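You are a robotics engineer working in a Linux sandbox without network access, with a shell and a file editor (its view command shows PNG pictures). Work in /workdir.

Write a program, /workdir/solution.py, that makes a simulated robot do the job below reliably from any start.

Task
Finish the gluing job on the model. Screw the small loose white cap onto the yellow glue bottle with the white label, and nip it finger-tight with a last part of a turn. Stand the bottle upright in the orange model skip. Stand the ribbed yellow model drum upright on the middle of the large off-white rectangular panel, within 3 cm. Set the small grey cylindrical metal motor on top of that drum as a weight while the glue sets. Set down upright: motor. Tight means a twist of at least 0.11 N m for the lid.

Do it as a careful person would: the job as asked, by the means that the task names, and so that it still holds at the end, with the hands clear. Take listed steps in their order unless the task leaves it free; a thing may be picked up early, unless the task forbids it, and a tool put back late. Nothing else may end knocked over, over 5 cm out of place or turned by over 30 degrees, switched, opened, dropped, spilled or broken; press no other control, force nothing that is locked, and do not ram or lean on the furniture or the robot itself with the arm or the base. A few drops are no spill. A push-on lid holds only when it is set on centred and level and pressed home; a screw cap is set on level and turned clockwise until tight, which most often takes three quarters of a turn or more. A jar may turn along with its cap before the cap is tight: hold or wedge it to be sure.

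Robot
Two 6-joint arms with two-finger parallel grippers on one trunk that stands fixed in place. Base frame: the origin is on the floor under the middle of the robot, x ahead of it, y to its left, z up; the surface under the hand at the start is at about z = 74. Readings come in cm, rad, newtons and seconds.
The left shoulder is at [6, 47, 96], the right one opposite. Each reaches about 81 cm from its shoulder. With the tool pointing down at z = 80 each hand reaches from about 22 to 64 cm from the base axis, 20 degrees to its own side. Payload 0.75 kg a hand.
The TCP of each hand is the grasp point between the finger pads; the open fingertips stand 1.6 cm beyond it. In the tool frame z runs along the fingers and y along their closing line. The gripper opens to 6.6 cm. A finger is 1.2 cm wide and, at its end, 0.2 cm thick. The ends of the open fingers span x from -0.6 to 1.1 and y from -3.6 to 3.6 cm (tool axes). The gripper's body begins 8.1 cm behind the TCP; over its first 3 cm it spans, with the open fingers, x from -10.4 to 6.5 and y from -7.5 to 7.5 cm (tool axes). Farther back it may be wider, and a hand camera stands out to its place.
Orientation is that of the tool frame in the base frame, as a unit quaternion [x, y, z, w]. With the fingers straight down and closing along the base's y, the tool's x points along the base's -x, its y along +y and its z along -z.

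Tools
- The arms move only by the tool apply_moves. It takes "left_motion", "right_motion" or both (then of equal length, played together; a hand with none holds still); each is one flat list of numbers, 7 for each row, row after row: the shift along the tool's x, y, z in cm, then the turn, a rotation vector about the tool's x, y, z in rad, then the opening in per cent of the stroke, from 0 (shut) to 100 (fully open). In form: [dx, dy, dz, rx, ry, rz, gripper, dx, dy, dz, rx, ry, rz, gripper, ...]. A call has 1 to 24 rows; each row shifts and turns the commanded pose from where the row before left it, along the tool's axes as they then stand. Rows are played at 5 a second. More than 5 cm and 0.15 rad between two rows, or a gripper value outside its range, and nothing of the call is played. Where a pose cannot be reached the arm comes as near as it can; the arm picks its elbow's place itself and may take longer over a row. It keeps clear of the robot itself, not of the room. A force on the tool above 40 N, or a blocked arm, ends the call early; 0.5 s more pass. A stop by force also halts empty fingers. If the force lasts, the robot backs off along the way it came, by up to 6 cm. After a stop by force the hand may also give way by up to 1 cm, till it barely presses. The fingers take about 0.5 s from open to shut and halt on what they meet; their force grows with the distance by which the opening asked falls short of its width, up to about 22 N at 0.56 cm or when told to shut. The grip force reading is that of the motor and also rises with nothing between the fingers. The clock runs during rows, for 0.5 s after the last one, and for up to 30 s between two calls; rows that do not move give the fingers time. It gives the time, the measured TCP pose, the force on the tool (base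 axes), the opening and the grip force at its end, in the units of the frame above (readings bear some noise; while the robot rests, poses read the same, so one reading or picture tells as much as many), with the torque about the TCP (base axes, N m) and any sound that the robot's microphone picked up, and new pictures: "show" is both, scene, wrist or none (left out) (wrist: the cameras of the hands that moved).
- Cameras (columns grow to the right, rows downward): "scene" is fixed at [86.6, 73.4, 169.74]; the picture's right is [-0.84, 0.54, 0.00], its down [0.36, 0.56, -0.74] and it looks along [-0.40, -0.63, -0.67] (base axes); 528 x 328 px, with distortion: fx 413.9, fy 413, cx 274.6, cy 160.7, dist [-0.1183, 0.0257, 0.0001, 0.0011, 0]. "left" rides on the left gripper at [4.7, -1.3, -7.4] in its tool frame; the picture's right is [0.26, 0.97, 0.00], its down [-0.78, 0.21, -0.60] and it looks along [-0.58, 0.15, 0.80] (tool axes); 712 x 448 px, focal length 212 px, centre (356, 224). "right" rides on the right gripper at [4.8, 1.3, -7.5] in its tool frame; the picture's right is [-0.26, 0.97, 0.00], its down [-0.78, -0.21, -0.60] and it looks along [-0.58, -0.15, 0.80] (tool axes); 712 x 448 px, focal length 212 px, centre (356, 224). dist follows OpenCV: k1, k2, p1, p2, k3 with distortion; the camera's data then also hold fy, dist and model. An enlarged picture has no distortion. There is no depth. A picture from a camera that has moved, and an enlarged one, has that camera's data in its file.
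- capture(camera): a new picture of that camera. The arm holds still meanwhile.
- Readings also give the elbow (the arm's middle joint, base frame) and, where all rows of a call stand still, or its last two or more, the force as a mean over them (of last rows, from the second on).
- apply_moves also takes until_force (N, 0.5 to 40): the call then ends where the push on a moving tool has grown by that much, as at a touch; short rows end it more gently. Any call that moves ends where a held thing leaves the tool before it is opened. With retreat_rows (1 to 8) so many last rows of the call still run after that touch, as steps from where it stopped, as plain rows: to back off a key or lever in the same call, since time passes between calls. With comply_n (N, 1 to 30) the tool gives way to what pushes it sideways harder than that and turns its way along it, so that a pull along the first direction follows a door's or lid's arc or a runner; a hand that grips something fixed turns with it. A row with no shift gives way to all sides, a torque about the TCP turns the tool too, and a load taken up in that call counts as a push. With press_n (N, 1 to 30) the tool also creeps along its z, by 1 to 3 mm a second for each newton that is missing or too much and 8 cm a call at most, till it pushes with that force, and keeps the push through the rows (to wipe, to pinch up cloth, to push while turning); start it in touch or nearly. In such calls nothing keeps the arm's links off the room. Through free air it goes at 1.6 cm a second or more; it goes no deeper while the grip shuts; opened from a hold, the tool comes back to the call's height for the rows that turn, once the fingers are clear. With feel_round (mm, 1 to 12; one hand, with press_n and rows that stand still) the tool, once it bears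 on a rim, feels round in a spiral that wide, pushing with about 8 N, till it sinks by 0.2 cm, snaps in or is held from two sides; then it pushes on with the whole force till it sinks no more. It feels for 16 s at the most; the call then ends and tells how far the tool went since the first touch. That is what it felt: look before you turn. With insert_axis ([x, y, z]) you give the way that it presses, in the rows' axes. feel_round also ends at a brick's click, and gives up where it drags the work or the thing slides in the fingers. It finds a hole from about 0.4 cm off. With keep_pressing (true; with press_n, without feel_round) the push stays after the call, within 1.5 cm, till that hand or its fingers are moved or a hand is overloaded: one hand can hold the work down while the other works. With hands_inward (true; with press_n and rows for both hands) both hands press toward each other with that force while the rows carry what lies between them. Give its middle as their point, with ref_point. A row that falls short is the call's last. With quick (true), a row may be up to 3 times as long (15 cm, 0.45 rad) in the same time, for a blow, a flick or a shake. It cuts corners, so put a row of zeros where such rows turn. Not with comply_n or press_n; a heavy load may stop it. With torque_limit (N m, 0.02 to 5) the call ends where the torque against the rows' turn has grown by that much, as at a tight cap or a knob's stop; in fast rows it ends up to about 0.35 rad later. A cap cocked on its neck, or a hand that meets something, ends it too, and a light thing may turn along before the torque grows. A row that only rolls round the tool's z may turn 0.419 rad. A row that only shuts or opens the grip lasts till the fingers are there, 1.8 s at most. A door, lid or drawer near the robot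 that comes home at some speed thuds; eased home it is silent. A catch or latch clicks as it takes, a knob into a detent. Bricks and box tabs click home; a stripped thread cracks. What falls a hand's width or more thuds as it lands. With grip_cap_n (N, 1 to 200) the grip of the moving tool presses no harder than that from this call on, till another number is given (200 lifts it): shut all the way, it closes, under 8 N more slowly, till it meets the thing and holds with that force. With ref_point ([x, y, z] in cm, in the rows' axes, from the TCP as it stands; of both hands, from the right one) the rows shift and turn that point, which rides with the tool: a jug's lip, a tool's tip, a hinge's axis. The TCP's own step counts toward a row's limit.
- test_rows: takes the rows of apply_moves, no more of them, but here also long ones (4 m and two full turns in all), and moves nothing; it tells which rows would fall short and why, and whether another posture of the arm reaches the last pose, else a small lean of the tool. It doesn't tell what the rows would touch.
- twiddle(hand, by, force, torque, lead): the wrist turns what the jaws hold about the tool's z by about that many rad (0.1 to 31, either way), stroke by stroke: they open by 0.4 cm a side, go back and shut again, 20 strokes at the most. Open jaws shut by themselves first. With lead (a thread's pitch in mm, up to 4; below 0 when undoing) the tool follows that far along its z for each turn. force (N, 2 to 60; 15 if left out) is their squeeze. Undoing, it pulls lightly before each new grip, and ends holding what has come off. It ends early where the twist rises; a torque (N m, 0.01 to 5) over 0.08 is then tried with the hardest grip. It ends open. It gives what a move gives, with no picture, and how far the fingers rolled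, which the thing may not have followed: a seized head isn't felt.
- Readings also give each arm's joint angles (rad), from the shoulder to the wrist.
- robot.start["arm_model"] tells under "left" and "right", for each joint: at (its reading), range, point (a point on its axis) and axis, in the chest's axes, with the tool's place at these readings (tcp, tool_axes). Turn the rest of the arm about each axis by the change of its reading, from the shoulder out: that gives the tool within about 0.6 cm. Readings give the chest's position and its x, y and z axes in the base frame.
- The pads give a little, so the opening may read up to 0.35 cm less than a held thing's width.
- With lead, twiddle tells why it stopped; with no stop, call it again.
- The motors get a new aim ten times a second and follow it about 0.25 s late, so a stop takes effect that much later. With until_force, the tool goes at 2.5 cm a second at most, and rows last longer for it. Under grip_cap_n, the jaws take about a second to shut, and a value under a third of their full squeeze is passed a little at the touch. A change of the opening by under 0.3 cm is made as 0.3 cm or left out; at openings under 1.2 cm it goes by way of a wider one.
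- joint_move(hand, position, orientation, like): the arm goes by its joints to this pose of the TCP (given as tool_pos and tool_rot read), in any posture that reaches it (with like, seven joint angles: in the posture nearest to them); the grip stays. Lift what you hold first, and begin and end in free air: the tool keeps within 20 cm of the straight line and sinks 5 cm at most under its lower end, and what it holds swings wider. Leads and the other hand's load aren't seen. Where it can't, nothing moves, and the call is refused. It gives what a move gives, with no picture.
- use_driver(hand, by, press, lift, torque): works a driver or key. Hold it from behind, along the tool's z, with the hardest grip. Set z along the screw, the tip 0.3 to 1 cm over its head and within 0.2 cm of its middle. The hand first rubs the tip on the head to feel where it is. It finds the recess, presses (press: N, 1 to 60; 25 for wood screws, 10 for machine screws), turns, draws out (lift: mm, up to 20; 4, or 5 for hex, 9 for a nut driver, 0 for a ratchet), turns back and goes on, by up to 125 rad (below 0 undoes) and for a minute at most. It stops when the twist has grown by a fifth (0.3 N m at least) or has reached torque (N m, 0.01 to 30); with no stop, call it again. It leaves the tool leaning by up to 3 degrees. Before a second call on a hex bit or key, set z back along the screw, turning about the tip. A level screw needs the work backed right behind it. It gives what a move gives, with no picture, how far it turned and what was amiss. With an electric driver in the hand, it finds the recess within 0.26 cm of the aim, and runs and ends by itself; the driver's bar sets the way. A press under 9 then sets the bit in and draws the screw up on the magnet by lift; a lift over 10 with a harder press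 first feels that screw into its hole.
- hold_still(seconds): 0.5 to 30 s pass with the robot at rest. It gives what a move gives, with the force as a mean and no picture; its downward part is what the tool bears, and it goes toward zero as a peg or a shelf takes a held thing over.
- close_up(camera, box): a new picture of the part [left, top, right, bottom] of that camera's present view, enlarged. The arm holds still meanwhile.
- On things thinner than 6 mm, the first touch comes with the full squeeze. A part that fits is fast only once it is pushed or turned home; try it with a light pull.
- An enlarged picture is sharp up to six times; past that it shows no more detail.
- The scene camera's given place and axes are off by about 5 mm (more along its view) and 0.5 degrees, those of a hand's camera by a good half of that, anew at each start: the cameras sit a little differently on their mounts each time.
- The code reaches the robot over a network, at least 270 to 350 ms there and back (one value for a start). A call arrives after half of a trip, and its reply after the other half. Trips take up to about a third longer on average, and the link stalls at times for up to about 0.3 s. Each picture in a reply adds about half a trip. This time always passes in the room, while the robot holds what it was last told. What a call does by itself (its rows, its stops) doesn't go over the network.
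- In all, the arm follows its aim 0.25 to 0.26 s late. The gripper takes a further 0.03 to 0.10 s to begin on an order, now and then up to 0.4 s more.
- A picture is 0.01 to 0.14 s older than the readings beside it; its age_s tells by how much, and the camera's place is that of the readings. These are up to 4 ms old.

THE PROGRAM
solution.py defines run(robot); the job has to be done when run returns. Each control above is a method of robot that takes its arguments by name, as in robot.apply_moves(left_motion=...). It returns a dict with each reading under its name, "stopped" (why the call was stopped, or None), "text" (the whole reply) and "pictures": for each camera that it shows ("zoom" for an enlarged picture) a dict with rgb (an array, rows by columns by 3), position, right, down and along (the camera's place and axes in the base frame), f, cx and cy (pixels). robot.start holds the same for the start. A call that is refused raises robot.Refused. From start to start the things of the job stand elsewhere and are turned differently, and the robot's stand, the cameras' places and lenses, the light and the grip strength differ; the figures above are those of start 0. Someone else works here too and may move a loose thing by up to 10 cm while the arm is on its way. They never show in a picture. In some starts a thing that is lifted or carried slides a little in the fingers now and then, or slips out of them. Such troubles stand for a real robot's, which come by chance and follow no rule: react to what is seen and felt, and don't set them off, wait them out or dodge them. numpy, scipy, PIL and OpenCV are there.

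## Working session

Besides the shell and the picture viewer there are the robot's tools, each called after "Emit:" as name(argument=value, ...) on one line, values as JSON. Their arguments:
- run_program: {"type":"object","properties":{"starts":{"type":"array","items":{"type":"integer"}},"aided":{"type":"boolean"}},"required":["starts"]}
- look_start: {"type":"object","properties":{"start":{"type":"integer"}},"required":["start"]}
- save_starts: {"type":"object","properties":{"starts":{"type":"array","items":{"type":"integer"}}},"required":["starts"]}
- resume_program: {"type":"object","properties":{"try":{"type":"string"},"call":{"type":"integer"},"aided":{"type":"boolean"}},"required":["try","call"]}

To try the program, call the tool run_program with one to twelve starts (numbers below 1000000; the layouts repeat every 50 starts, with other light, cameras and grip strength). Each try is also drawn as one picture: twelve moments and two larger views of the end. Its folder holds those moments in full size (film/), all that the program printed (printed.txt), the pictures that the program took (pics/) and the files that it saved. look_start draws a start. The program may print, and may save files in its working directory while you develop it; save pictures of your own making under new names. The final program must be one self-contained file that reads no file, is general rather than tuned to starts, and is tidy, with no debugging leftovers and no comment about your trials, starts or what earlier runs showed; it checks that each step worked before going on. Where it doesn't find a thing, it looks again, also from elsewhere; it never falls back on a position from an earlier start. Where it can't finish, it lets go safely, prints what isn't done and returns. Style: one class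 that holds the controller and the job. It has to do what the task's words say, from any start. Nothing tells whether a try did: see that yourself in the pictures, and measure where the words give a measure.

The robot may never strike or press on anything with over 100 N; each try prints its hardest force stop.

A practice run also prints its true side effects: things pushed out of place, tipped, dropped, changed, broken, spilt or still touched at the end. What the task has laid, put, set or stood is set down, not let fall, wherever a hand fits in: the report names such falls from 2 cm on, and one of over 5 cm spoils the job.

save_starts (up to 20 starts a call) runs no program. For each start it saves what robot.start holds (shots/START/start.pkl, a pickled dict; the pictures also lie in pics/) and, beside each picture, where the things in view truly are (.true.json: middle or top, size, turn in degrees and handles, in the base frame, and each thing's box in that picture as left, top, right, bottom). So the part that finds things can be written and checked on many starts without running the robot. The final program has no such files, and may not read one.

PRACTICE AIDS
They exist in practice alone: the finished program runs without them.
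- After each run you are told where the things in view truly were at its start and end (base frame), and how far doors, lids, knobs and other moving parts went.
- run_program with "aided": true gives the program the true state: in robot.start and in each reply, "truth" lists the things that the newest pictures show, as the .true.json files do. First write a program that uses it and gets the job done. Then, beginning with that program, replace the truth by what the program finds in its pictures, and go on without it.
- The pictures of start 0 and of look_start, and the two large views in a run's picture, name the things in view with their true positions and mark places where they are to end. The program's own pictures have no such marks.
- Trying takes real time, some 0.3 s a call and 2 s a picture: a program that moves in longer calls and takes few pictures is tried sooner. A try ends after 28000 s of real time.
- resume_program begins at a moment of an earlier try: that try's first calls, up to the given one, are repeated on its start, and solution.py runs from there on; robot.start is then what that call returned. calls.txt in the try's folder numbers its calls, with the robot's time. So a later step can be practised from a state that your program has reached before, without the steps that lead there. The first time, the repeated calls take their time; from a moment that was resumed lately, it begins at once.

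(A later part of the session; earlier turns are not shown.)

Emit:
run_program(starts=[100,101,102,103,104,105,106,107,108,109], aided=true)

```text
start 100: the program ran to its end; ended at 512 s after 281 calls; force stops 0; side effects: none; picture: runs/052_start100/film.png
truly, at the start (base frame, cm): glue bottle middle [37.6, -4.4, 78.9], turned -98.0 degrees; model skip middle [58.0, -19.5, 76.3], turned 0.0 degrees; yellow model drum middle [49.9, -6.7, 77.1], turned -100.0 degrees; spare floor panel middle [42.2, 15.5, 74.4], turned -7.0 degrees; drive motor middle [31.9, 3.3, 76.8], turned -26.0 degrees; lid middle [49.0, 2.0, 74.8], turned -90.0 degrees; stray screw middle [53.2, -25.7, 74.2], turned -106.0 degrees; paint brush middle [66.4, 9.1, 74.5], turned 5.0 degrees; paint stirrer middle [69.1, 13.4, 74.4], turned -10.0 degrees; yellow duster middle [67.3, -4.4, 74.0], its own corners [[57.3, 6.0, 74.1], [56.7, -13.8, 74.1], [76.6, -14.4, 74.2], [77.2, 5.3, 74.1]], 100% lying open
truly, at the end (base frame, cm): glue bottle middle [57.7, -19.5, 79.3], turned -123.0 degrees; model skip middle [58.0, -19.5, 76.3], turned 0.0 degrees; yellow model drum middle [42.4, 15.5, 77.9], turned -31.0 degrees; spare floor panel middle [42.2, 15.5, 74.4], turned -7.0 degrees; drive motor middle [42.4, 15.5, 83.9], turned -94.0 degrees; near cab door middle [27.5, -74.5, 89.9], turned to 0.0 degrees (shut 0.0, open 80.0); stray screw middle [54.1, -38.1, 74.2], turned 20.0 degrees; far cab door middle [44.9, -74.5, 89.9], turned to 0.0 degrees (shut 0.0, open 80.0); spare wheel middle [57.0, -44.5, 75.1], turned -90.0 degrees; stray screw middle [53.2, -25.7, 74.2], turned -106.0 degrees; lid middle [57.7, -19.5, 83.7], turned 49.0 degrees; loading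 ramp middle [57.0, 47.7, 74.6], turned -90.0 degrees; truck front wheels middle [36.2, -76.5, 78.3], turned to -0.0 degrees (shut 0.0, open 360.0); green battery middle [58.0, -55.0, 75.0], turned -86.0 degrees; model truck middle [36.2, -95.7, 88.5], turned -90.0 degrees
truly, parts that move: near cab door turns from 0 (shut) to 80 (open) degrees: 0 at the start, 0 to 0 on the way, 0 at the end; far cab door turns from 0 (shut) to 80 (open) degrees: 0 at the start, 0 to 0 on the way, 0 at the end; truck front wheels turns from 0 (shut) to 360 (open) degrees: -0 at the start, -0 to -0 on the way, -0 at the end
bottle r l0 c0.0 [38. -4.]>[30. -2.] | cap l l20 c1.1 [49.  2.]>[42.  6.] | set_cap_on@100 | tighten@137 cap-337 bottle0 T0.41 | bottle r l10 c0.5 [30. -2.]>[ 58. -19.] | drum l l35 c3.0 [50. -6.]>[42. 16.] | motor l l0 c0.0 [32.  4.]>[42. 16.] | !! carry @216: the left arm stopped: stopped in row 6 (left hand): the held thing left the tool; the commanded pose is now the measured one | take_stock@241 | motor l l0 c0.0 [36.  7.]>[42. 16.] | take_stock@281
open: []

start 101: the program ran to its end; ended at 460 s after 248 calls; force stops 0; side effects: none; picture: runs/052_start101/film.png
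truly, at the start (base frame, cm): glue bottle middle [40.7, -6.3, 78.9], turned -88.0 degrees; model skip middle [58.0, -19.5, 76.3], turned 0.0 degrees; yellow model drum middle [29.2, -15.1, 77.1], turned 136.0 degrees; spare floor panel middle [39.3, 16.4, 74.4], turned -36.0 degrees; drive motor middle [47.0, -7.2, 76.8], turned -50.0 degrees; spare wheel middle [57.0, -44.5, 75.1], turned -90.0 degrees; model timber middle [63.5, -33.8, 74.7], turned -85.0 degrees; model timber middle [66.0, -27.5, 74.7], turned -104.0 degrees; model timber middle [65.0, -36.0, 74.7], turned -86.0 degrees; lid middle [49.0, 2.0, 74.8], turned -90.0 degrees; cup of nuts middle [70.5, -18.5, 77.0], turned -90.0 degrees; stray screw middle [53.0, 15.5, 74.2], turned -35.0 degrees; green battery middle [58.0, -55.0, 75.0], turned -86.0 degrees; model pallet middle [67.5, -45.5, 74.5], turned -99.0 degrees; yellow duster middle [67.3, -4.4, 74.0], its own corners [[57.3, 6.0, 74.1], [56.7, -13.8, 74.1], [76.6, -14.4, 74.2], [77.2, 5.3, 74.1]], 100% lying open
truly, at the end (base frame, cm): glue bottle middle [58.5, -19.1, 79.3], turned -107.0 degrees; model skip middle [58.0, -19.5, 76.3], turned 0.0 degrees; yellow model drum middle [39.5, 16.1, 77.9], turned 163.0 degrees; spare floor panel middle [39.3, 16.4, 74.4], turned -36.0 degrees; drive motor middle [39.6, 16.2, 83.9], turned -54.0 degrees; near cab door middle [27.5, -74.5, 89.9], turned to 0.0 degrees (shut 0.0, open 80.0); stray screw middle [51.4, 34.3, 74.2], turned -111.0 degrees; far cab door middle [44.9, -74.5, 89.9], turned to 0.0 degrees (shut 0.0, open 80.0); stray screw middle [53.2, -25.7, 74.2], turned -106.0 degrees; spare wheel middle [57.0, -44.5, 75.1], turned -90.0 degrees; loading ramp middle [57.0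, 47.7, 74.6], turned -90.0 degrees; lid middle [58.5, -19.1, 83.7], turned -178.0 degrees; truck front wheels middle [36.2, -76.5, 78.3], turned to -0.0 degrees (shut 0.0, open 360.0)
truly, parts that move: near cab door turns from 0 (shut) to 80 (open) degrees: 0 at the start, 0 to 0 on the way, 0 at the end; far cab door turns from 0 (shut) to 80 (open) degrees: 0 at the start, 0 to 0 on the way, 0 at the end; truck front wheels turns from 0 (shut) to 360 (open) degrees: -0 at the start, -0 to -0 on the way, -0 at the end
bottle r l0 c0.1 [41. -6.]>[36. -6.] | cap r l20 c2.3 [49.  2.]>[ 44. -14.] | set_cap_on@101 | tighten@137 cap-340 bottle-1 T0.47 | bottle r l10 c0.6 [36. -6.]>[ 58. -19.] | drum l l28 c1.9 [ 29. -15.]>[39. 16.] | motor l l35 c2.4 [47. -7.]>[40. 16.] | take_stock@248
open: []

start 102: the program ran to its end; ended at 420 s after 245 calls; force stops 0; side effects: none; picture: runs/052_start102/film.png
truly, at the start (base frame, cm): glue bottle middle [42.5, -12.6, 78.9], turned 86.0 degrees; model skip middle [53.0, -19.5, 76.3], turned 0.0 degrees; yellow model drum middle [26.7, -9.9, 77.1], turned -1.0 degrees; spare floor panel middle [29.2, 17.5, 74.4], turned -56.0 degrees; drive motor middle [25.5, 0.5, 76.8], turned -162.0 degrees; lid middle [44.0, 2.0, 74.8], turned -90.0 degrees; paint brush middle [61.4, 9.1, 74.5], turned 5.0 degrees
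truly, at the end (base frame, cm): glue bottle middle [52.9, -19.2, 79.3], turned 73.0 degrees; model skip middle [53.0, -19.5, 76.3], turned 0.0 degrees; yellow model drum middle [29.2, 17.4, 77.9], turned 33.0 degrees; spare floor panel middle [29.2, 17.5, 74.4], turned -56.0 degrees; drive motor middle [29.1, 17.4, 83.9], turned -147.0 degrees; near cab door middle [22.5, -74.5, 89.9], turned to 0.0 degrees (shut 0.0, open 80.0); spare wheel middle [52.0, -44.5, 75.1], turned -90.0 degrees; stray screw middle [48.2, -25.7, 74.2], turned -106.0 degrees; lid middle [52.9, -19.2, 83.7], turned -90.0 degrees; loading ramp middle [52.0, 47.7, 74.6], turned -90.0 degrees; far cab door middle [39.9, -74.5, 89.9], turned to 0.0 degrees (shut 0.0, open 80.0); green battery middle [53.0, -55.0, 75.0], turned -86.0 degrees; model timber middle [58.5, -33.8, 74.7], turned -85.0 degrees; stray screw middle [48.0, 15.5, 74.2], turned -35.0 degrees; truck front wheels middle [31.2, -76.5, 78.3], turned to -0.0 degrees (shut 0.0, open 360.0); model timber middle [60.0, -36.0, 74.7], turned -86.0 degrees
truly, parts that move: near cab door turns from 0 (shut) to 80 (open) degrees: 0 at the start, 0 to 0 on the way, 0 at the end; far cab door turns from 0 (shut) to 80 (open) degrees: 0 at the start, 0 to 0 on the way, 0 at the end; truck front wheels turns from 0 (shut) to 360 (open) degrees: -0 at the start, -0 to -0 on the way, -0 at the end
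cap r l20 c1.1 [44.  2.]>[ 40. -24.] | !! hold_bottle @53: the cap has been moved | take_stock@74 | set_cap_on@108 | tighten@140 cap-268 bottle-1 T0.46 | bottle r l0 c0.0 [ 42. -13.]>[ 52. -20.] | drum l l10 c0.9 [ 26. -10.]>[29. 17.] | motor l l0 c0.4 [25.  0.]>[29. 18.] | take_stock@245
open: []

start 103: the program ran to its end; ended at 422 s after 242 calls; force stops 0; side effects: none; picture: runs/052_start103/film.png
truly, at the start (base frame, cm): glue bottle middle [39.7, -16.7, 78.9], turned -26.0 degrees; model skip middle [50.1, -16.8, 76.3], turned 12.0 degrees; yellow model drum middle [45.5, -28.3, 77.1], turned 31.0 degrees; spare floor panel middle [45.3, 24.5, 74.4], turned -180.0 degrees; drive motor middle [35.9, 10.4, 76.8], turned -97.0 degrees; lid middle [49.0, 2.0, 74.8], turned -90.0 degrees; stray screw middle [53.0, 15.5, 74.2], turned -35.0 degrees; stray screw middle [54.1, -38.1, 74.2], turned 20.0 degrees; spare wheel middle [57.0, -44.5, 75.1], turned -90.0 degrees; model timber middle [63.5, -33.8, 74.7], turned -85.0 degrees; model timber middle [65.0, -36.0, 74.7], turned -86.0 degrees; model timber middle [66.0, -27.5, 74.7], turned -104.0 degrees; paint brush middle [66.4, 9.1, 74.5], turned 5.0 degrees; green battery middle [58.0, -55.0, 75.0], turned -86.0 degrees; cup of nuts middle [70.5, -18.5, 77.0], turned -90.0 degrees; yellow duster middle [67.3, -4.4, 74.0], its own corners [[57.3, 6.0, 74.1], [56.7, -13.8, 74.1], [76.6, -14.4, 74.2], [77.2, 5.3, 74.1]], 100% lying open
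truly, at the end (base frame, cm): glue bottle middle [49.9, -16.7, 79.3], turned -32.0 degrees; model skip middle [50.1, -16.8, 76.3], turned 12.0 degrees; yellow model drum middle [45.6, 24.3, 77.9], turned 95.0 degrees; spare floor panel middle [45.3, 24.5, 74.4], turned -180.0 degrees; drive motor middle [45.7, 24.5, 83.9], turned -76.0 degrees; near cab door middle [27.5, -74.5, 89.9], turned to 0.0 degrees (shut 0.0, open 80.0); stray screw middle [51.4, 34.3, 74.2], turned -111.0 degrees; lid middle [49.9, -16.7, 83.7], turned -157.0 degrees; spare wheel middle [57.0, -44.5, 75.1], turned -90.0 degrees; loading ramp middle [57.0, 47.7, 74.6], turned -90.0 degrees; far cab door middle [44.9, -74.5, 89.9], turned to 0.0 degrees (shut 0.0, open 80.0)
truly, parts that move: far cab door turns from 0 (shut) to 80 (open) degrees: 0 at the start, 0 to 0 on the way, 0 at the end; truck front wheels turns from 0 (shut) to 360 (open) degrees: -0 at the start, -0 to -0 on the way, -0 at the end; near cab door turns from 0 (shut) to 80 (open) degrees: 0 at the start, 0 to 0 on the way, 0 at the end; drill switch turns from 0 (shut) to 24 (open) degrees: -0 at the start, -0 to -0 on the way, -0 at the end
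cap r l28 c2.4 [49.  1.]>[ 32. -26.] | set_cap_on@82 | tighten@111 cap-272 bottle0 T0.50 | bottle r l0 c0.0 [ 40. -17.]>[ 51. -17.] | drum r l0 c0.0 [ 46. -29.]>[34.  0.] | drum l l0 c0.0 [34.  0.]>[45. 24.] | motor l l0 c0.0 [36. 10.]>[46. 24.] | take_stock@242
open: []

start 104: the program ran to its end; ended at 392 s after 227 calls; force stops 0; side effects: none; picture: runs/052_start104/film.png
truly, at the start (base frame, cm): glue bottle middle [44.5, -6.7, 78.9], turned -143.0 degrees; model skip middle [58.0, -14.5, 76.3], turned 0.0 degrees; yellow model drum middle [34.2, -14.2, 77.1], turned -84.0 degrees; spare floor panel middle [35.8, 13.9, 74.4], turned 0.0 degrees; drive motor middle [29.8, 3.0, 76.8], turned -177.0 degrees; lid middle [49.0, 7.0, 74.8], turned -90.0 degrees; stray screw middle [53.0, 20.5, 74.2], turned -35.0 degrees; spare wheel middle [57.0, -39.5, 75.1], turned -90.0 degrees; model timber middle [63.5, -28.8, 74.7], turned -85.0 degrees; model timber middle [66.0, -22.5, 74.7], turned -104.0 degrees; model timber middle [65.0, -31.0, 74.7], turned -86.0 degrees; paint brush middle [66.4, 14.1, 74.5], turned 5.0 degrees; yellow duster middle [67.3, 0.6, 74.0], its own corners [[57.3, 11.0, 74.1], [56.7, -8.8, 74.1], [76.6, -9.4, 74.2], [77.2, 10.3, 74.1]], 100% lying open; cup of nuts middle [70.5, -13.5, 77.0], turned -90.0 degrees; paint stirrer middle [69.1, 18.4, 74.4], turned -10.0 degrees
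truly, at the end (base frame, cm): glue bottle middle [57.9, -14.4, 79.3], turned -158.0 degrees; model skip middle [58.0, -14.5, 76.3], turned 0.0 degrees; yellow model drum middle [36.2, 13.5, 77.9], turned -81.0 degrees; spare floor panel middle [35.8, 13.9, 74.4], turned 0.0 degrees; drive motor middle [36.4, 13.4, 83.9], turned -163.0 degrees; near cab door middle [27.5, -69.5, 89.9], turned to 0.0 degrees (shut 0.0, open 80.0); stray screw middle [51.4, 39.3, 74.2], turned -111.0 degrees; far cab door middle [44.9, -69.5, 89.9], turned to 0.0 degrees (shut 0.0, open 80.0); stray screw middle [54.1, -33.1, 74.2], turned 20.0 degrees; truck front wheels middle [36.2, -71.5, 78.3], turned to -0.0 degrees (shut 0.0, open 360.0); model truck middle [36.2, -90.7, 88.5], turned -90.0 degrees; spare wheel middle [57.0, -39.5, 75.1], turned -90.0 degrees; loading ramp middle [57.0, 52.7, 74.6], turned -90.0 degrees; stray screw middle [53.0, 20.5, 74.2], turned -35.0 degrees; stray screw middle [53.2, -20.7, 74.2], turned -106.0 degrees; green battery middle [58.0, -50.0, 75.0], turned -86.0 degrees
truly, parts that move: near cab door turns from 0 (shut) to 80 (open) degrees: 0 at the start, 0 to 0 on the way, 0 at the end; far cab door turns from 0 (shut) to 80 (open) degrees: 0 at the start, 0 to 0 on the way, 0 at the end; truck front wheels turns from 0 (shut) to 360 (open) degrees: -0 at the start, -0 to -0 on the way, -0 at the end
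cap r l35 c4.2 [49.  7.]>[ 44. -18.] | set_cap_on@82 | tighten@119 cap-285 bottle0 T0.36 | bottle r l20 c1.1 [45. -7.]>[ 58. -15.] | drum l l28 c2.4 [ 34. -15.]>[36. 13.] | motor l l0 c0.0 [30.  2.]>[36. 13.] | take_stock@227
open: []

start 105: the program ran to its end; ended at 527 s after 303 calls; force stops 0; side effects: none; picture: runs/052_start105/film.png
truly, at the start (base frame, cm): glue bottle middle [47.2, -13.7, 78.9], turned 155.0 degrees; model skip middle [58.0, -24.5, 76.3], turned 0.0 degrees; yellow model drum middle [44.1, -27.5, 77.1], turned -90.0 degrees; spare floor panel middle [41.5, 17.3, 74.4], turned 81.0 degrees; drive motor middle [32.8, -4.2, 76.8], turned -74.0 degrees; lid middle [49.0, -3.0, 74.8], turned -90.0 degrees; stray screw middle [51.4, 29.3, 74.2], turned -111.0 degrees; stray screw middle [53.2, -30.7, 74.2], turned -106.0 degrees; paint brush middle [66.4, 4.1, 74.5], turned 5.0 degrees; paint stirrer middle [69.1, 8.4, 74.4], turned -10.0 degrees; yellow duster middle [67.3, -9.4, 74.0], its own corners [[57.3, 1.0, 74.1], [56.7, -18.8, 74.1], [76.6, -19.4, 74.2], [77.2, 0.3, 74.1]], 100% lying open
truly, at the end (base frame, cm): glue bottle middle [57.9, -24.6, 79.3], turned 156.0 degrees; model skip middle [58.0, -24.5, 76.3], turned 0.0 degrees; yellow model drum middle [41.7, 17.3, 77.9], turned -49.0 degrees; spare floor panel middle [41.5, 17.3, 74.4], turned 81.0 degrees; drive motor middle [41.7, 17.2, 83.9], turned -53.0 degrees; stray screw middle [51.4, 29.3, 74.2], turned -111.0 degrees; stray screw middle [53.2, -30.7, 74.2], turned -106.0 degrees; near cab door middle [27.5, -79.5, 89.9], turned to 0.0 degrees (shut 0.0, open 80.0); lid middle [57.9, -24.6, 83.7], turned -66.0 degrees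; loading ramp middle [57.0, 42.7, 74.6], turned -90.0 degrees; spare wheel middle [57.0, -49.5, 75.1], turned -90.0 degrees
truly, parts that move: near cab door turns from 0 (shut) to 80 (open) degrees: 0 at the start, 0 to 0 on the way, 0 at the end
cap r l10 c2.0 [49. -3.]>[ 34. -22.] | set_cap_on@84 | tighten@118 cap-271 bottle0 T0.45 | bottle r l0 c0.4 [ 47. -13.]>[ 57. -24.] | !! carry @140: the right arm stopped: stopped in row 8 (right hand): the held thing left the tool; the commanded pose is now the measured one | take_stock@165 | bottle r l0 c0.6 [ 50. -15.]>[ 57. -24.] | drum r l10 c0.5 [ 44. -27.]>[34.  4.] | !! pick_up @187: the drum is not where it was | take_stock@209 | drum r l0 c0.5 [ 36. -30.]>[32.  4.] | drum l l0 c0.0 [32.  4.]>[41. 18.] | motor l l10 c0.5 [32. -4.]>[41. 18.] | take_stock@303
open: []

start 106: the program ran to its end; ended at 452 s after 250 calls; force stops 0; side effects: none; picture: runs/052_start106/film.png
truly, at the start (base frame, cm): glue bottle middle [47.5, -5.7, 78.9], turned -99.0 degrees; model skip middle [58.0, -19.5, 76.3], turned 0.0 degrees; yellow model drum middle [32.1, -10.7, 77.1], turned 85.0 degrees; spare floor panel middle [35.2, 15.8, 74.4], turned -59.0 degrees; drive motor middle [40.4, -10.4, 76.8], turned -52.0 degrees; lid middle [49.0, 2.0, 74.8], turned -90.0 degrees; paint brush middle [66.4, 9.1, 74.5], turned 5.0 degrees; paint stirrer middle [69.1, 13.4, 74.4], turned -10.0 degrees; yellow duster middle [67.3, -4.4, 74.0], its own corners [[57.3, 6.0, 74.1], [56.7, -13.8, 74.1], [76.6, -14.4, 74.2], [77.2, 5.3, 74.1]], 100% lying open
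truly, at the end (base frame, cm): glue bottle middle [58.0, -19.3, 79.3], turned -110.0 degrees; model skip middle [58.0, -19.5, 76.3], turned 0.0 degrees; yellow model drum middle [35.2, 15.5, 77.9], turned 100.0 degrees; spare floor panel middle [35.2, 15.8, 74.4], turned -59.0 degrees; drive motor middle [35.2, 15.5, 83.9], turned -39.0 degrees; near cab door middle [27.5, -74.5, 89.9], turned to 0.0 degrees (shut 0.0, open 80.0); stray screw middle [54.1, -38.1, 74.2], turned 20.0 degrees; stray screw middle [53.2, -25.7, 74.2], turned -106.0 degrees; far cab door middle [44.9, -74.5, 89.9], turned to 0.0 degrees (shut 0.0, open 80.0); spare wheel middle [57.0, -44.5, 75.1], turned -90.0 degrees; loading ramp middle [57.0, 47.7, 74.6], turned -90.0 degrees; lid middle [58.0, -19.3, 83.7], turned -164.0 degrees; truck front wheels middle [36.2, -76.5, 78.3], turned to -0.0 degrees (shut 0.0, open 360.0)
truly, parts that move: near cab door turns from 0 (shut) to 80 (open) degrees: 0 at the start, 0 to 0 on the way, 0 at the end; far cab door turns from 0 (shut) to 80 (open) degrees: 0 at the start, 0 to 0 on the way, 0 at the end; truck front wheels turns from 0 (shut) to 360 (open) degrees: -0 at the start, -0 to -0 on the way, -0 at the end
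bottle r l10 c0.5 [48. -6.]>[36. -4.] | cap r l20 c1.7 [50.  2.]>[ 38. -20.] | set_cap_on@101 | tighten@141 cap-338 bottle0 T0.40 | bottle r l10 c0.5 [36. -4.]>[ 59. -20.] | drum l l20 c1.2 [ 33. -11.]>[36. 15.] | motor l l28 c1.9 [ 41. -11.]>[36. 15.] | take_stock@250
open: []

start 107: the program ran to its end; ended at 528 s after 291 calls; force stops 0; side effects: none; picture: runs/052_start107/film.png
truly, at the start (base frame, cm): glue bottle middle [43.2, -12.4, 78.9], turned 175.0 degrees; model skip middle [58.0, -24.5, 76.3], turned 0.0 degrees; yellow model drum middle [33.8, -13.0, 77.1], turned -20.0 degrees; spare floor panel middle [35.2, 15.4, 74.4], turned -165.0 degrees; drive motor middle [29.1, -1.8, 76.8], turned -137.0 degrees; lid middle [49.0, -3.0, 74.8], turned -90.0 degrees; stray screw middle [53.0, 10.5, 74.2], turned -35.0 degrees; spare wheel middle [57.0, -49.5, 75.1], turned -90.0 degrees; model timber middle [63.5, -38.8, 74.7], turned -85.0 degrees; model timber middle [65.0, -41.0, 74.7], turned -86.0 degrees; model timber middle [66.0, -32.5, 74.7], turned -104.0 degrees; paint brush middle [66.4, 4.1, 74.5], turned 5.0 degrees; cup of nuts middle [70.5, -23.5, 77.0], turned -90.0 degrees; green battery middle [58.0, -60.0, 75.0], turned -86.0 degrees; model pallet middle [67.5, -50.5, 74.5], turned -99.0 degrees; paint stirrer middle [69.1, 8.4, 74.4], turned -10.0 degrees
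truly, at the end (base frame, cm): glue bottle middle [57.9, -24.4, 79.3], turned 157.0 degrees; model skip middle [58.0, -24.5, 76.3], turned 0.0 degrees; yellow model drum middle [35.2, 15.4, 77.9], turned -82.0 degrees; spare floor panel middle [35.2, 15.4, 74.4], turned -165.0 degrees; drive motor middle [35.2, 15.4, 83.9], turned -123.0 degrees; stray screw middle [51.4, 29.3, 74.2], turned -111.0 degrees; stray screw middle [53.2, -30.7, 74.2], turned -106.0 degrees; lid middle [57.9, -24.4, 83.7], turned -71.0 degrees; near cab door middle [27.5, -79.5, 89.9], turned to 0.0 degrees (shut 0.0, open 80.0); spare wheel middle [57.0, -49.5, 75.1], turned -90.0 degrees; loading ramp middle [57.0, 42.7, 74.6], turned -90.0 degrees
truly, parts that move: near cab door turns from 0 (shut) to 80 (open) degrees: 0 at the start, 0 to 0 on the way, 0 at the end
cap r l10 c1.4 [48. -3.]>[ 38. -22.] | set_cap_on@79 | tighten@110 cap-269 bottle0 T0.38 | bottle r l0 c0.0 [ 43. -12.]>[ 57. -25.] | drum l l28 c2.2 [ 33. -13.]>[35. 15.] | !! pick_up @150: the drum has been moved | take_stock@172 | drum r l35 c3.0 [ 28. -17.]>[35. 15.] | motor l l0 c0.0 [28. -2.]>[35. 16.] | !! pick_up @211: the motor has slid in the fingers | take_stock@246 | motor l l0 c0.1 [38.  2.]>[35. 16.] | take_stock@291
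open: []

start 108: the program ran to its end; ended at 475 s after 274 calls; force stops 0; side effects: none; picture: runs/052_start108/film.png
truly, at the start (base frame, cm): glue bottle middle [44.9, -1.9, 78.9], turned -149.0 degrees; model skip middle [63.0, -14.5, 76.3], turned 0.0 degrees; yellow model drum middle [52.0, -15.7, 77.1], turned 133.0 degrees; spare floor panel middle [49.1, 19.9, 74.4], turned -82.0 degrees; drive motor middle [36.9, -3.7, 76.8], turned 177.0 degrees; lid middle [54.0, 7.0, 74.8], turned -90.0 degrees; spare wheel middle [62.0, -39.5, 75.1], turned -90.0 degrees; model timber middle [68.5, -28.8, 74.7], turned -85.0 degrees; model timber middle [71.0, -22.5, 74.7], turned -104.0 degrees; model timber middle [70.0, -31.0, 74.7], turned -86.0 degrees; cup of nuts middle [75.5, -13.5, 77.0], turned -90.0 degrees
truly, at the end (base frame, cm): glue bottle middle [63.2, -14.3, 79.3], turned -177.0 degrees; model skip middle [63.0, -14.5, 76.3], turned 0.0 degrees; yellow model drum middle [49.1, 19.8, 77.9], turned 175.0 degrees; spare floor panel middle [49.1, 19.9, 74.4], turned -82.0 degrees; drive motor middle [49.2, 19.6, 83.9], turned -157.0 degrees; near cab door middle [32.5, -69.5, 89.9], turned to 0.0 degrees (shut 0.0, open 80.0); far cab door middle [49.9, -69.5, 89.9], turned to 0.0 degrees (shut 0.0, open 80.0); truck front wheels middle [41.2, -71.5, 78.3], turned to -0.0 degrees (shut 0.0, open 360.0); model truck middle [41.2, -90.7, 88.5], turned -90.0 degrees; stray screw middle [59.1, -33.1, 74.2], turned 20.0 degrees
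truly, parts that move: near cab door turns from 0 (shut) to 80 (open) degrees: 0 at the start, 0 to 0 on the way, 0 at the end; far cab door turns from 0 (shut) to 80 (open) degrees: 0 at the start, 0 to 0 on the way, 0 at the end; truck front wheels turns from 0 (shut) to 360 (open) degrees: -0 at the start, -0 to -0 on the way, -0 at the end
bottle l l20 c1.1 [45. -2.]>[38. 14.] | cap l l10 c1.5 [54.  7.]>[38. 26.] | set_cap_on@108 | tighten@141 cap-271 bottle1 T0.38 | bottle r l42 c2.2 [38. 14.]>[ 63. -15.] | drum r l20 c1.0 [ 52. -16.]>[40.  4.] | drum l l0 c0.0 [40.  4.]>[49. 20.] | motor l l10 c0.5 [37. -4.]>[49. 20.] | take_stock@274
open: []

start 109: the program ran to its end; ended at 446 s after 251 calls; force stops 0; side effects: none; picture: runs/052_start109/film.png
truly, at the start (base frame, cm): glue bottle middle [44.1, 3.3, 78.9], turned 102.0 degrees; model skip middle [58.0, -14.5, 76.3], turned 0.0 degrees; yellow model drum middle [27.8, -12.8, 77.1], turned -44.0 degrees; spare floor panel middle [43.5, 24.4, 74.4], turned -78.0 degrees; drive motor middle [33.2, 7.0, 76.8], turned -154.0 degrees; lid middle [49.0, 7.0, 74.8], turned -90.0 degrees
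truly, at the end (base frame, cm): glue bottle middle [58.0, -14.4, 79.3], turned 44.0 degrees; model skip middle [58.0, -14.5, 76.3], turned 0.0 degrees; yellow model drum middle [43.7, 24.3, 77.9], turned 10.0 degrees; spare floor panel middle [43.5, 24.4, 74.4], turned -78.0 degrees; drive motor middle [43.5, 24.4, 83.9], turned -129.0 degrees; near cab door middle [27.5, -69.5, 89.9], turned to 0.0 degrees (shut 0.0, open 80.0); stray screw middle [51.4, 39.3, 74.2], turned -111.0 degrees; far cab door middle [44.9, -69.5, 89.9], turned to 0.0 degrees (shut 0.0, open 80.0); stray screw middle [54.1, -33.1, 74.2], turned 20.0 degrees; truck front wheels middle [36.2, -71.5, 78.3], turned to -0.0 degrees (shut 0.0, open 360.0); model truck middle [36.2, -90.7, 88.5], turned -90.0 degrees; spare wheel middle [57.0, -39.5, 75.1], turned -90.0 degrees; stray screw middle [53.0, 20.5, 74.2], turned -35.0 degrees; stray screw middle [53.2, -20.7, 74.2], turned -106.0 degrees; loading ramp middle [57.0, 52.7, 74.6], turned -90.0 degrees; green battery middle [58.0, -50.0, 75.0], turned -86.0 degrees
truly, parts that move: near cab door turns from 0 (shut) to 80 (open) degrees: 0 at the start, 0 to 0 on the way, 0 at the end; truck front wheels turns from 0 (shut) to 360 (open) degrees: -0 at the start, -0 to -0 on the way, -0 at the end; far cab door turns from 0 (shut) to 80 (open) degrees: 0 at the start, 0 to 0 on the way, 0 at the end
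bottle l l10 c0.5 [44.  3.]>[38.  2.] | cap l l10 c0.6 [49.  7.]>[46. 12.] | set_cap_on@105 | tighten@139 cap-285 bottle1 T0.38 | bottle r l10 c1.3 [38.  2.]>[ 58. -15.] | drum l l20 c1.7 [ 28. -13.]>[44. 24.] | motor l l0 c0.0 [33.  7.]>[44. 25.] | take_stock@251
open: []
```

```bash
cd /workdir && grep PRESS runs/052*/log.txt | cut -c10-230; grep -B6 '^!! hold_bottle' runs/052_start102/log.txt | cut -c1-200; grep -c 'REG FAILED' runs/052*/log.txt | tr '\n' ' '; grep -B8 '^!! carry @140' runs/052_start105/log.txt | cut -c1-200
```

```text
start100/log.txt:      call 98 PRESS None t 199.7 [[-6.3, 12.9, 8.1], [0.3, -1.1, -1.7]] {'foot_top_z': [83.8, 85.4], 'tilt': 1} 
start100/log.txt:      call 99 PRESS None t 201.8 [[-4.5, 8.8, 12.6], [0.2, -1.7, -1.5]] {'foot_top_z': [83.8, 85.4], 'tilt': 1} 
start100/log.txt:      call 100 PRESS 4 t 209.4 [[-3.9, 6.2, 2.7], [0.6, -0.1, -2.9]] {'foot_top_z': [82.8, 84.5], 'tilt': 0} the left tool went since the first touch: [0.03, 0.28, -0.95] | stopped in row 6 (left hand): i
start101/log.txt:      call 101 PRESS None t 202.3 [[-1.1, 0.9, 0.7], [8.0, 12.0, 15.6]] {'foot_top_z': [82.8, 84.5], 'tilt': 0} 
start102/log.txt:      call 108 PRESS None t 201.8 [[-1.1, 4.5, 0.0], [2.8, 1.8, 16.6]] {'foot_top_z': [82.8, 84.4], 'tilt': 0} 
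start103/log.txt:      call 82 PRESS None t 162.5 [[-1.9, 3.3, 2.5], [1.3, -1.2, 15.8]] {'foot_top_z': [82.8, 84.5], 'tilt': 0} 
start104/log.txt:      call 82 PRESS None t 158.4 [[0.2, -1.9, -0.8], [13.0, 10.9, 14.1]] {'foot_top_z': [82.8, 84.4], 'tilt': 0} 
start105/log.txt:      call 84 PRESS None t 158.1 [[-0.5, -0.8, 0.8], [4.2, 2.3, 4.5]] {'foot_top_z': [83.2, 84.9], 'tilt': 0} 
start106/log.txt:      call 101 PRESS None t 198.5 [[0.8, -0.9, 1.0], [-5.4, -7.0, 11.2]] {'foot_top_z': [82.8, 84.4], 'tilt': 0} 
start107/log.txt:      call 79 PRESS None t 157.1 [[-1.7, 0.8, 1.4], [3.1, 5.1, 15.9]] {'foot_top_z': [82.8, 84.5], 'tilt': 0} 
start108/log.txt:      call 108 PRESS None t 196.4 [[4.7, -4.7, 16.5], [0.1, 0.0, 0.8]] {'foot_top_z': [82.8, 84.5], 'tilt': 1} 
start109/log.txt:      call 103 PRESS None t 198.7 [[2.7, -3.9, 11.2], [-0.1, -0.1, 2.4]] {'foot_top_z': [83.8, 85.4], 'tilt': 0} 
start109/log.txt:      call 104 PRESS None t 200.8 [[9.8, -14.7, 17.1], [0.3, -0.1, 1.7]] {'foot_top_z': [83.8, 85.4], 'tilt': 1} 
start109/log.txt:      call 105 PRESS 4 t 206.2 [[-6.9, 8.5, -2.7], [-2.7, -1.4, 1.9]] {'foot_top_z': [82.8, 84.5], 'tilt': 1} the left tool went since the first touch: [0.21, 0.02, -0.93] | stopped in row 6 (left hand): 
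saved J049.pkl at call 49
== cap_bottle  call 49 t 98.3
== hold_bottle  call 51 t 104.3
  look 9 call 53 left [39.11 -8.04 87.39] shift [ 0.04 -0.3  -0.09] 0.1deg
    seen bottle [ 42.14 -12.89  74.  ] d [0.02 0.05] true [42.5, -12.6, 78.9]
    seen cap [ 40.9  -26.17  74.  ] d [ 0.62 -2.11] true [40.7, -23.7, 74.8]
!! hold_bottle @53: the cap has been moved
runs/052_start100/log.txt:0 runs/052_start101/log.txt:0 runs/052_start102/log.txt:0 runs/052_start103/log.txt:0 runs/052_start104/log.txt:0 runs/052_start105/log.txt:0 runs/052_start106/log.txt:0 runs/052_start107/log.txt:0 runs/052_start108/log.txt:0 runs/052_start109/log.txt:0       truth 138 glue bottle [47.2, -13.4, 78.9] > [47.5, -13.3, 80.9] tilt 1
      truth 138 lid [47.2, -13.4, 83.3] > [47.5, -13.3, 85.4] tilt 1
  look 20 call 139 right [ 47.24 -12.89  82.23] shift [-0.    0.    0.06] 0.1deg
    load bottle [ 0.29 -0.01  6.08] d [ 0.03 -0.01 -0.06] tilt [ 0.69 -0.79] z 76.14 true [76.0, 85.9] 1 score 0.85 w 3.87 all [0.87, 0.85]
== carry   skip call 139 t 248.4
      truth 140 glue bottle [47.5, -13.3, 81.0] > [50.1, -15.6, 78.9] tilt 1
      truth 140 lid [47.5, -13.3, 85.4] > [50.0, -15.6, 83.4] tilt 1
      call 140 apply_moves STOP stopped in row 8 (right hand): the held thing left the tool; the commanded pose is now the measured one []
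!! carry @140: the right arm stopped: stopped in row 8 (right hand): the held thing left the tool; the commanded pose is now the measured one
```

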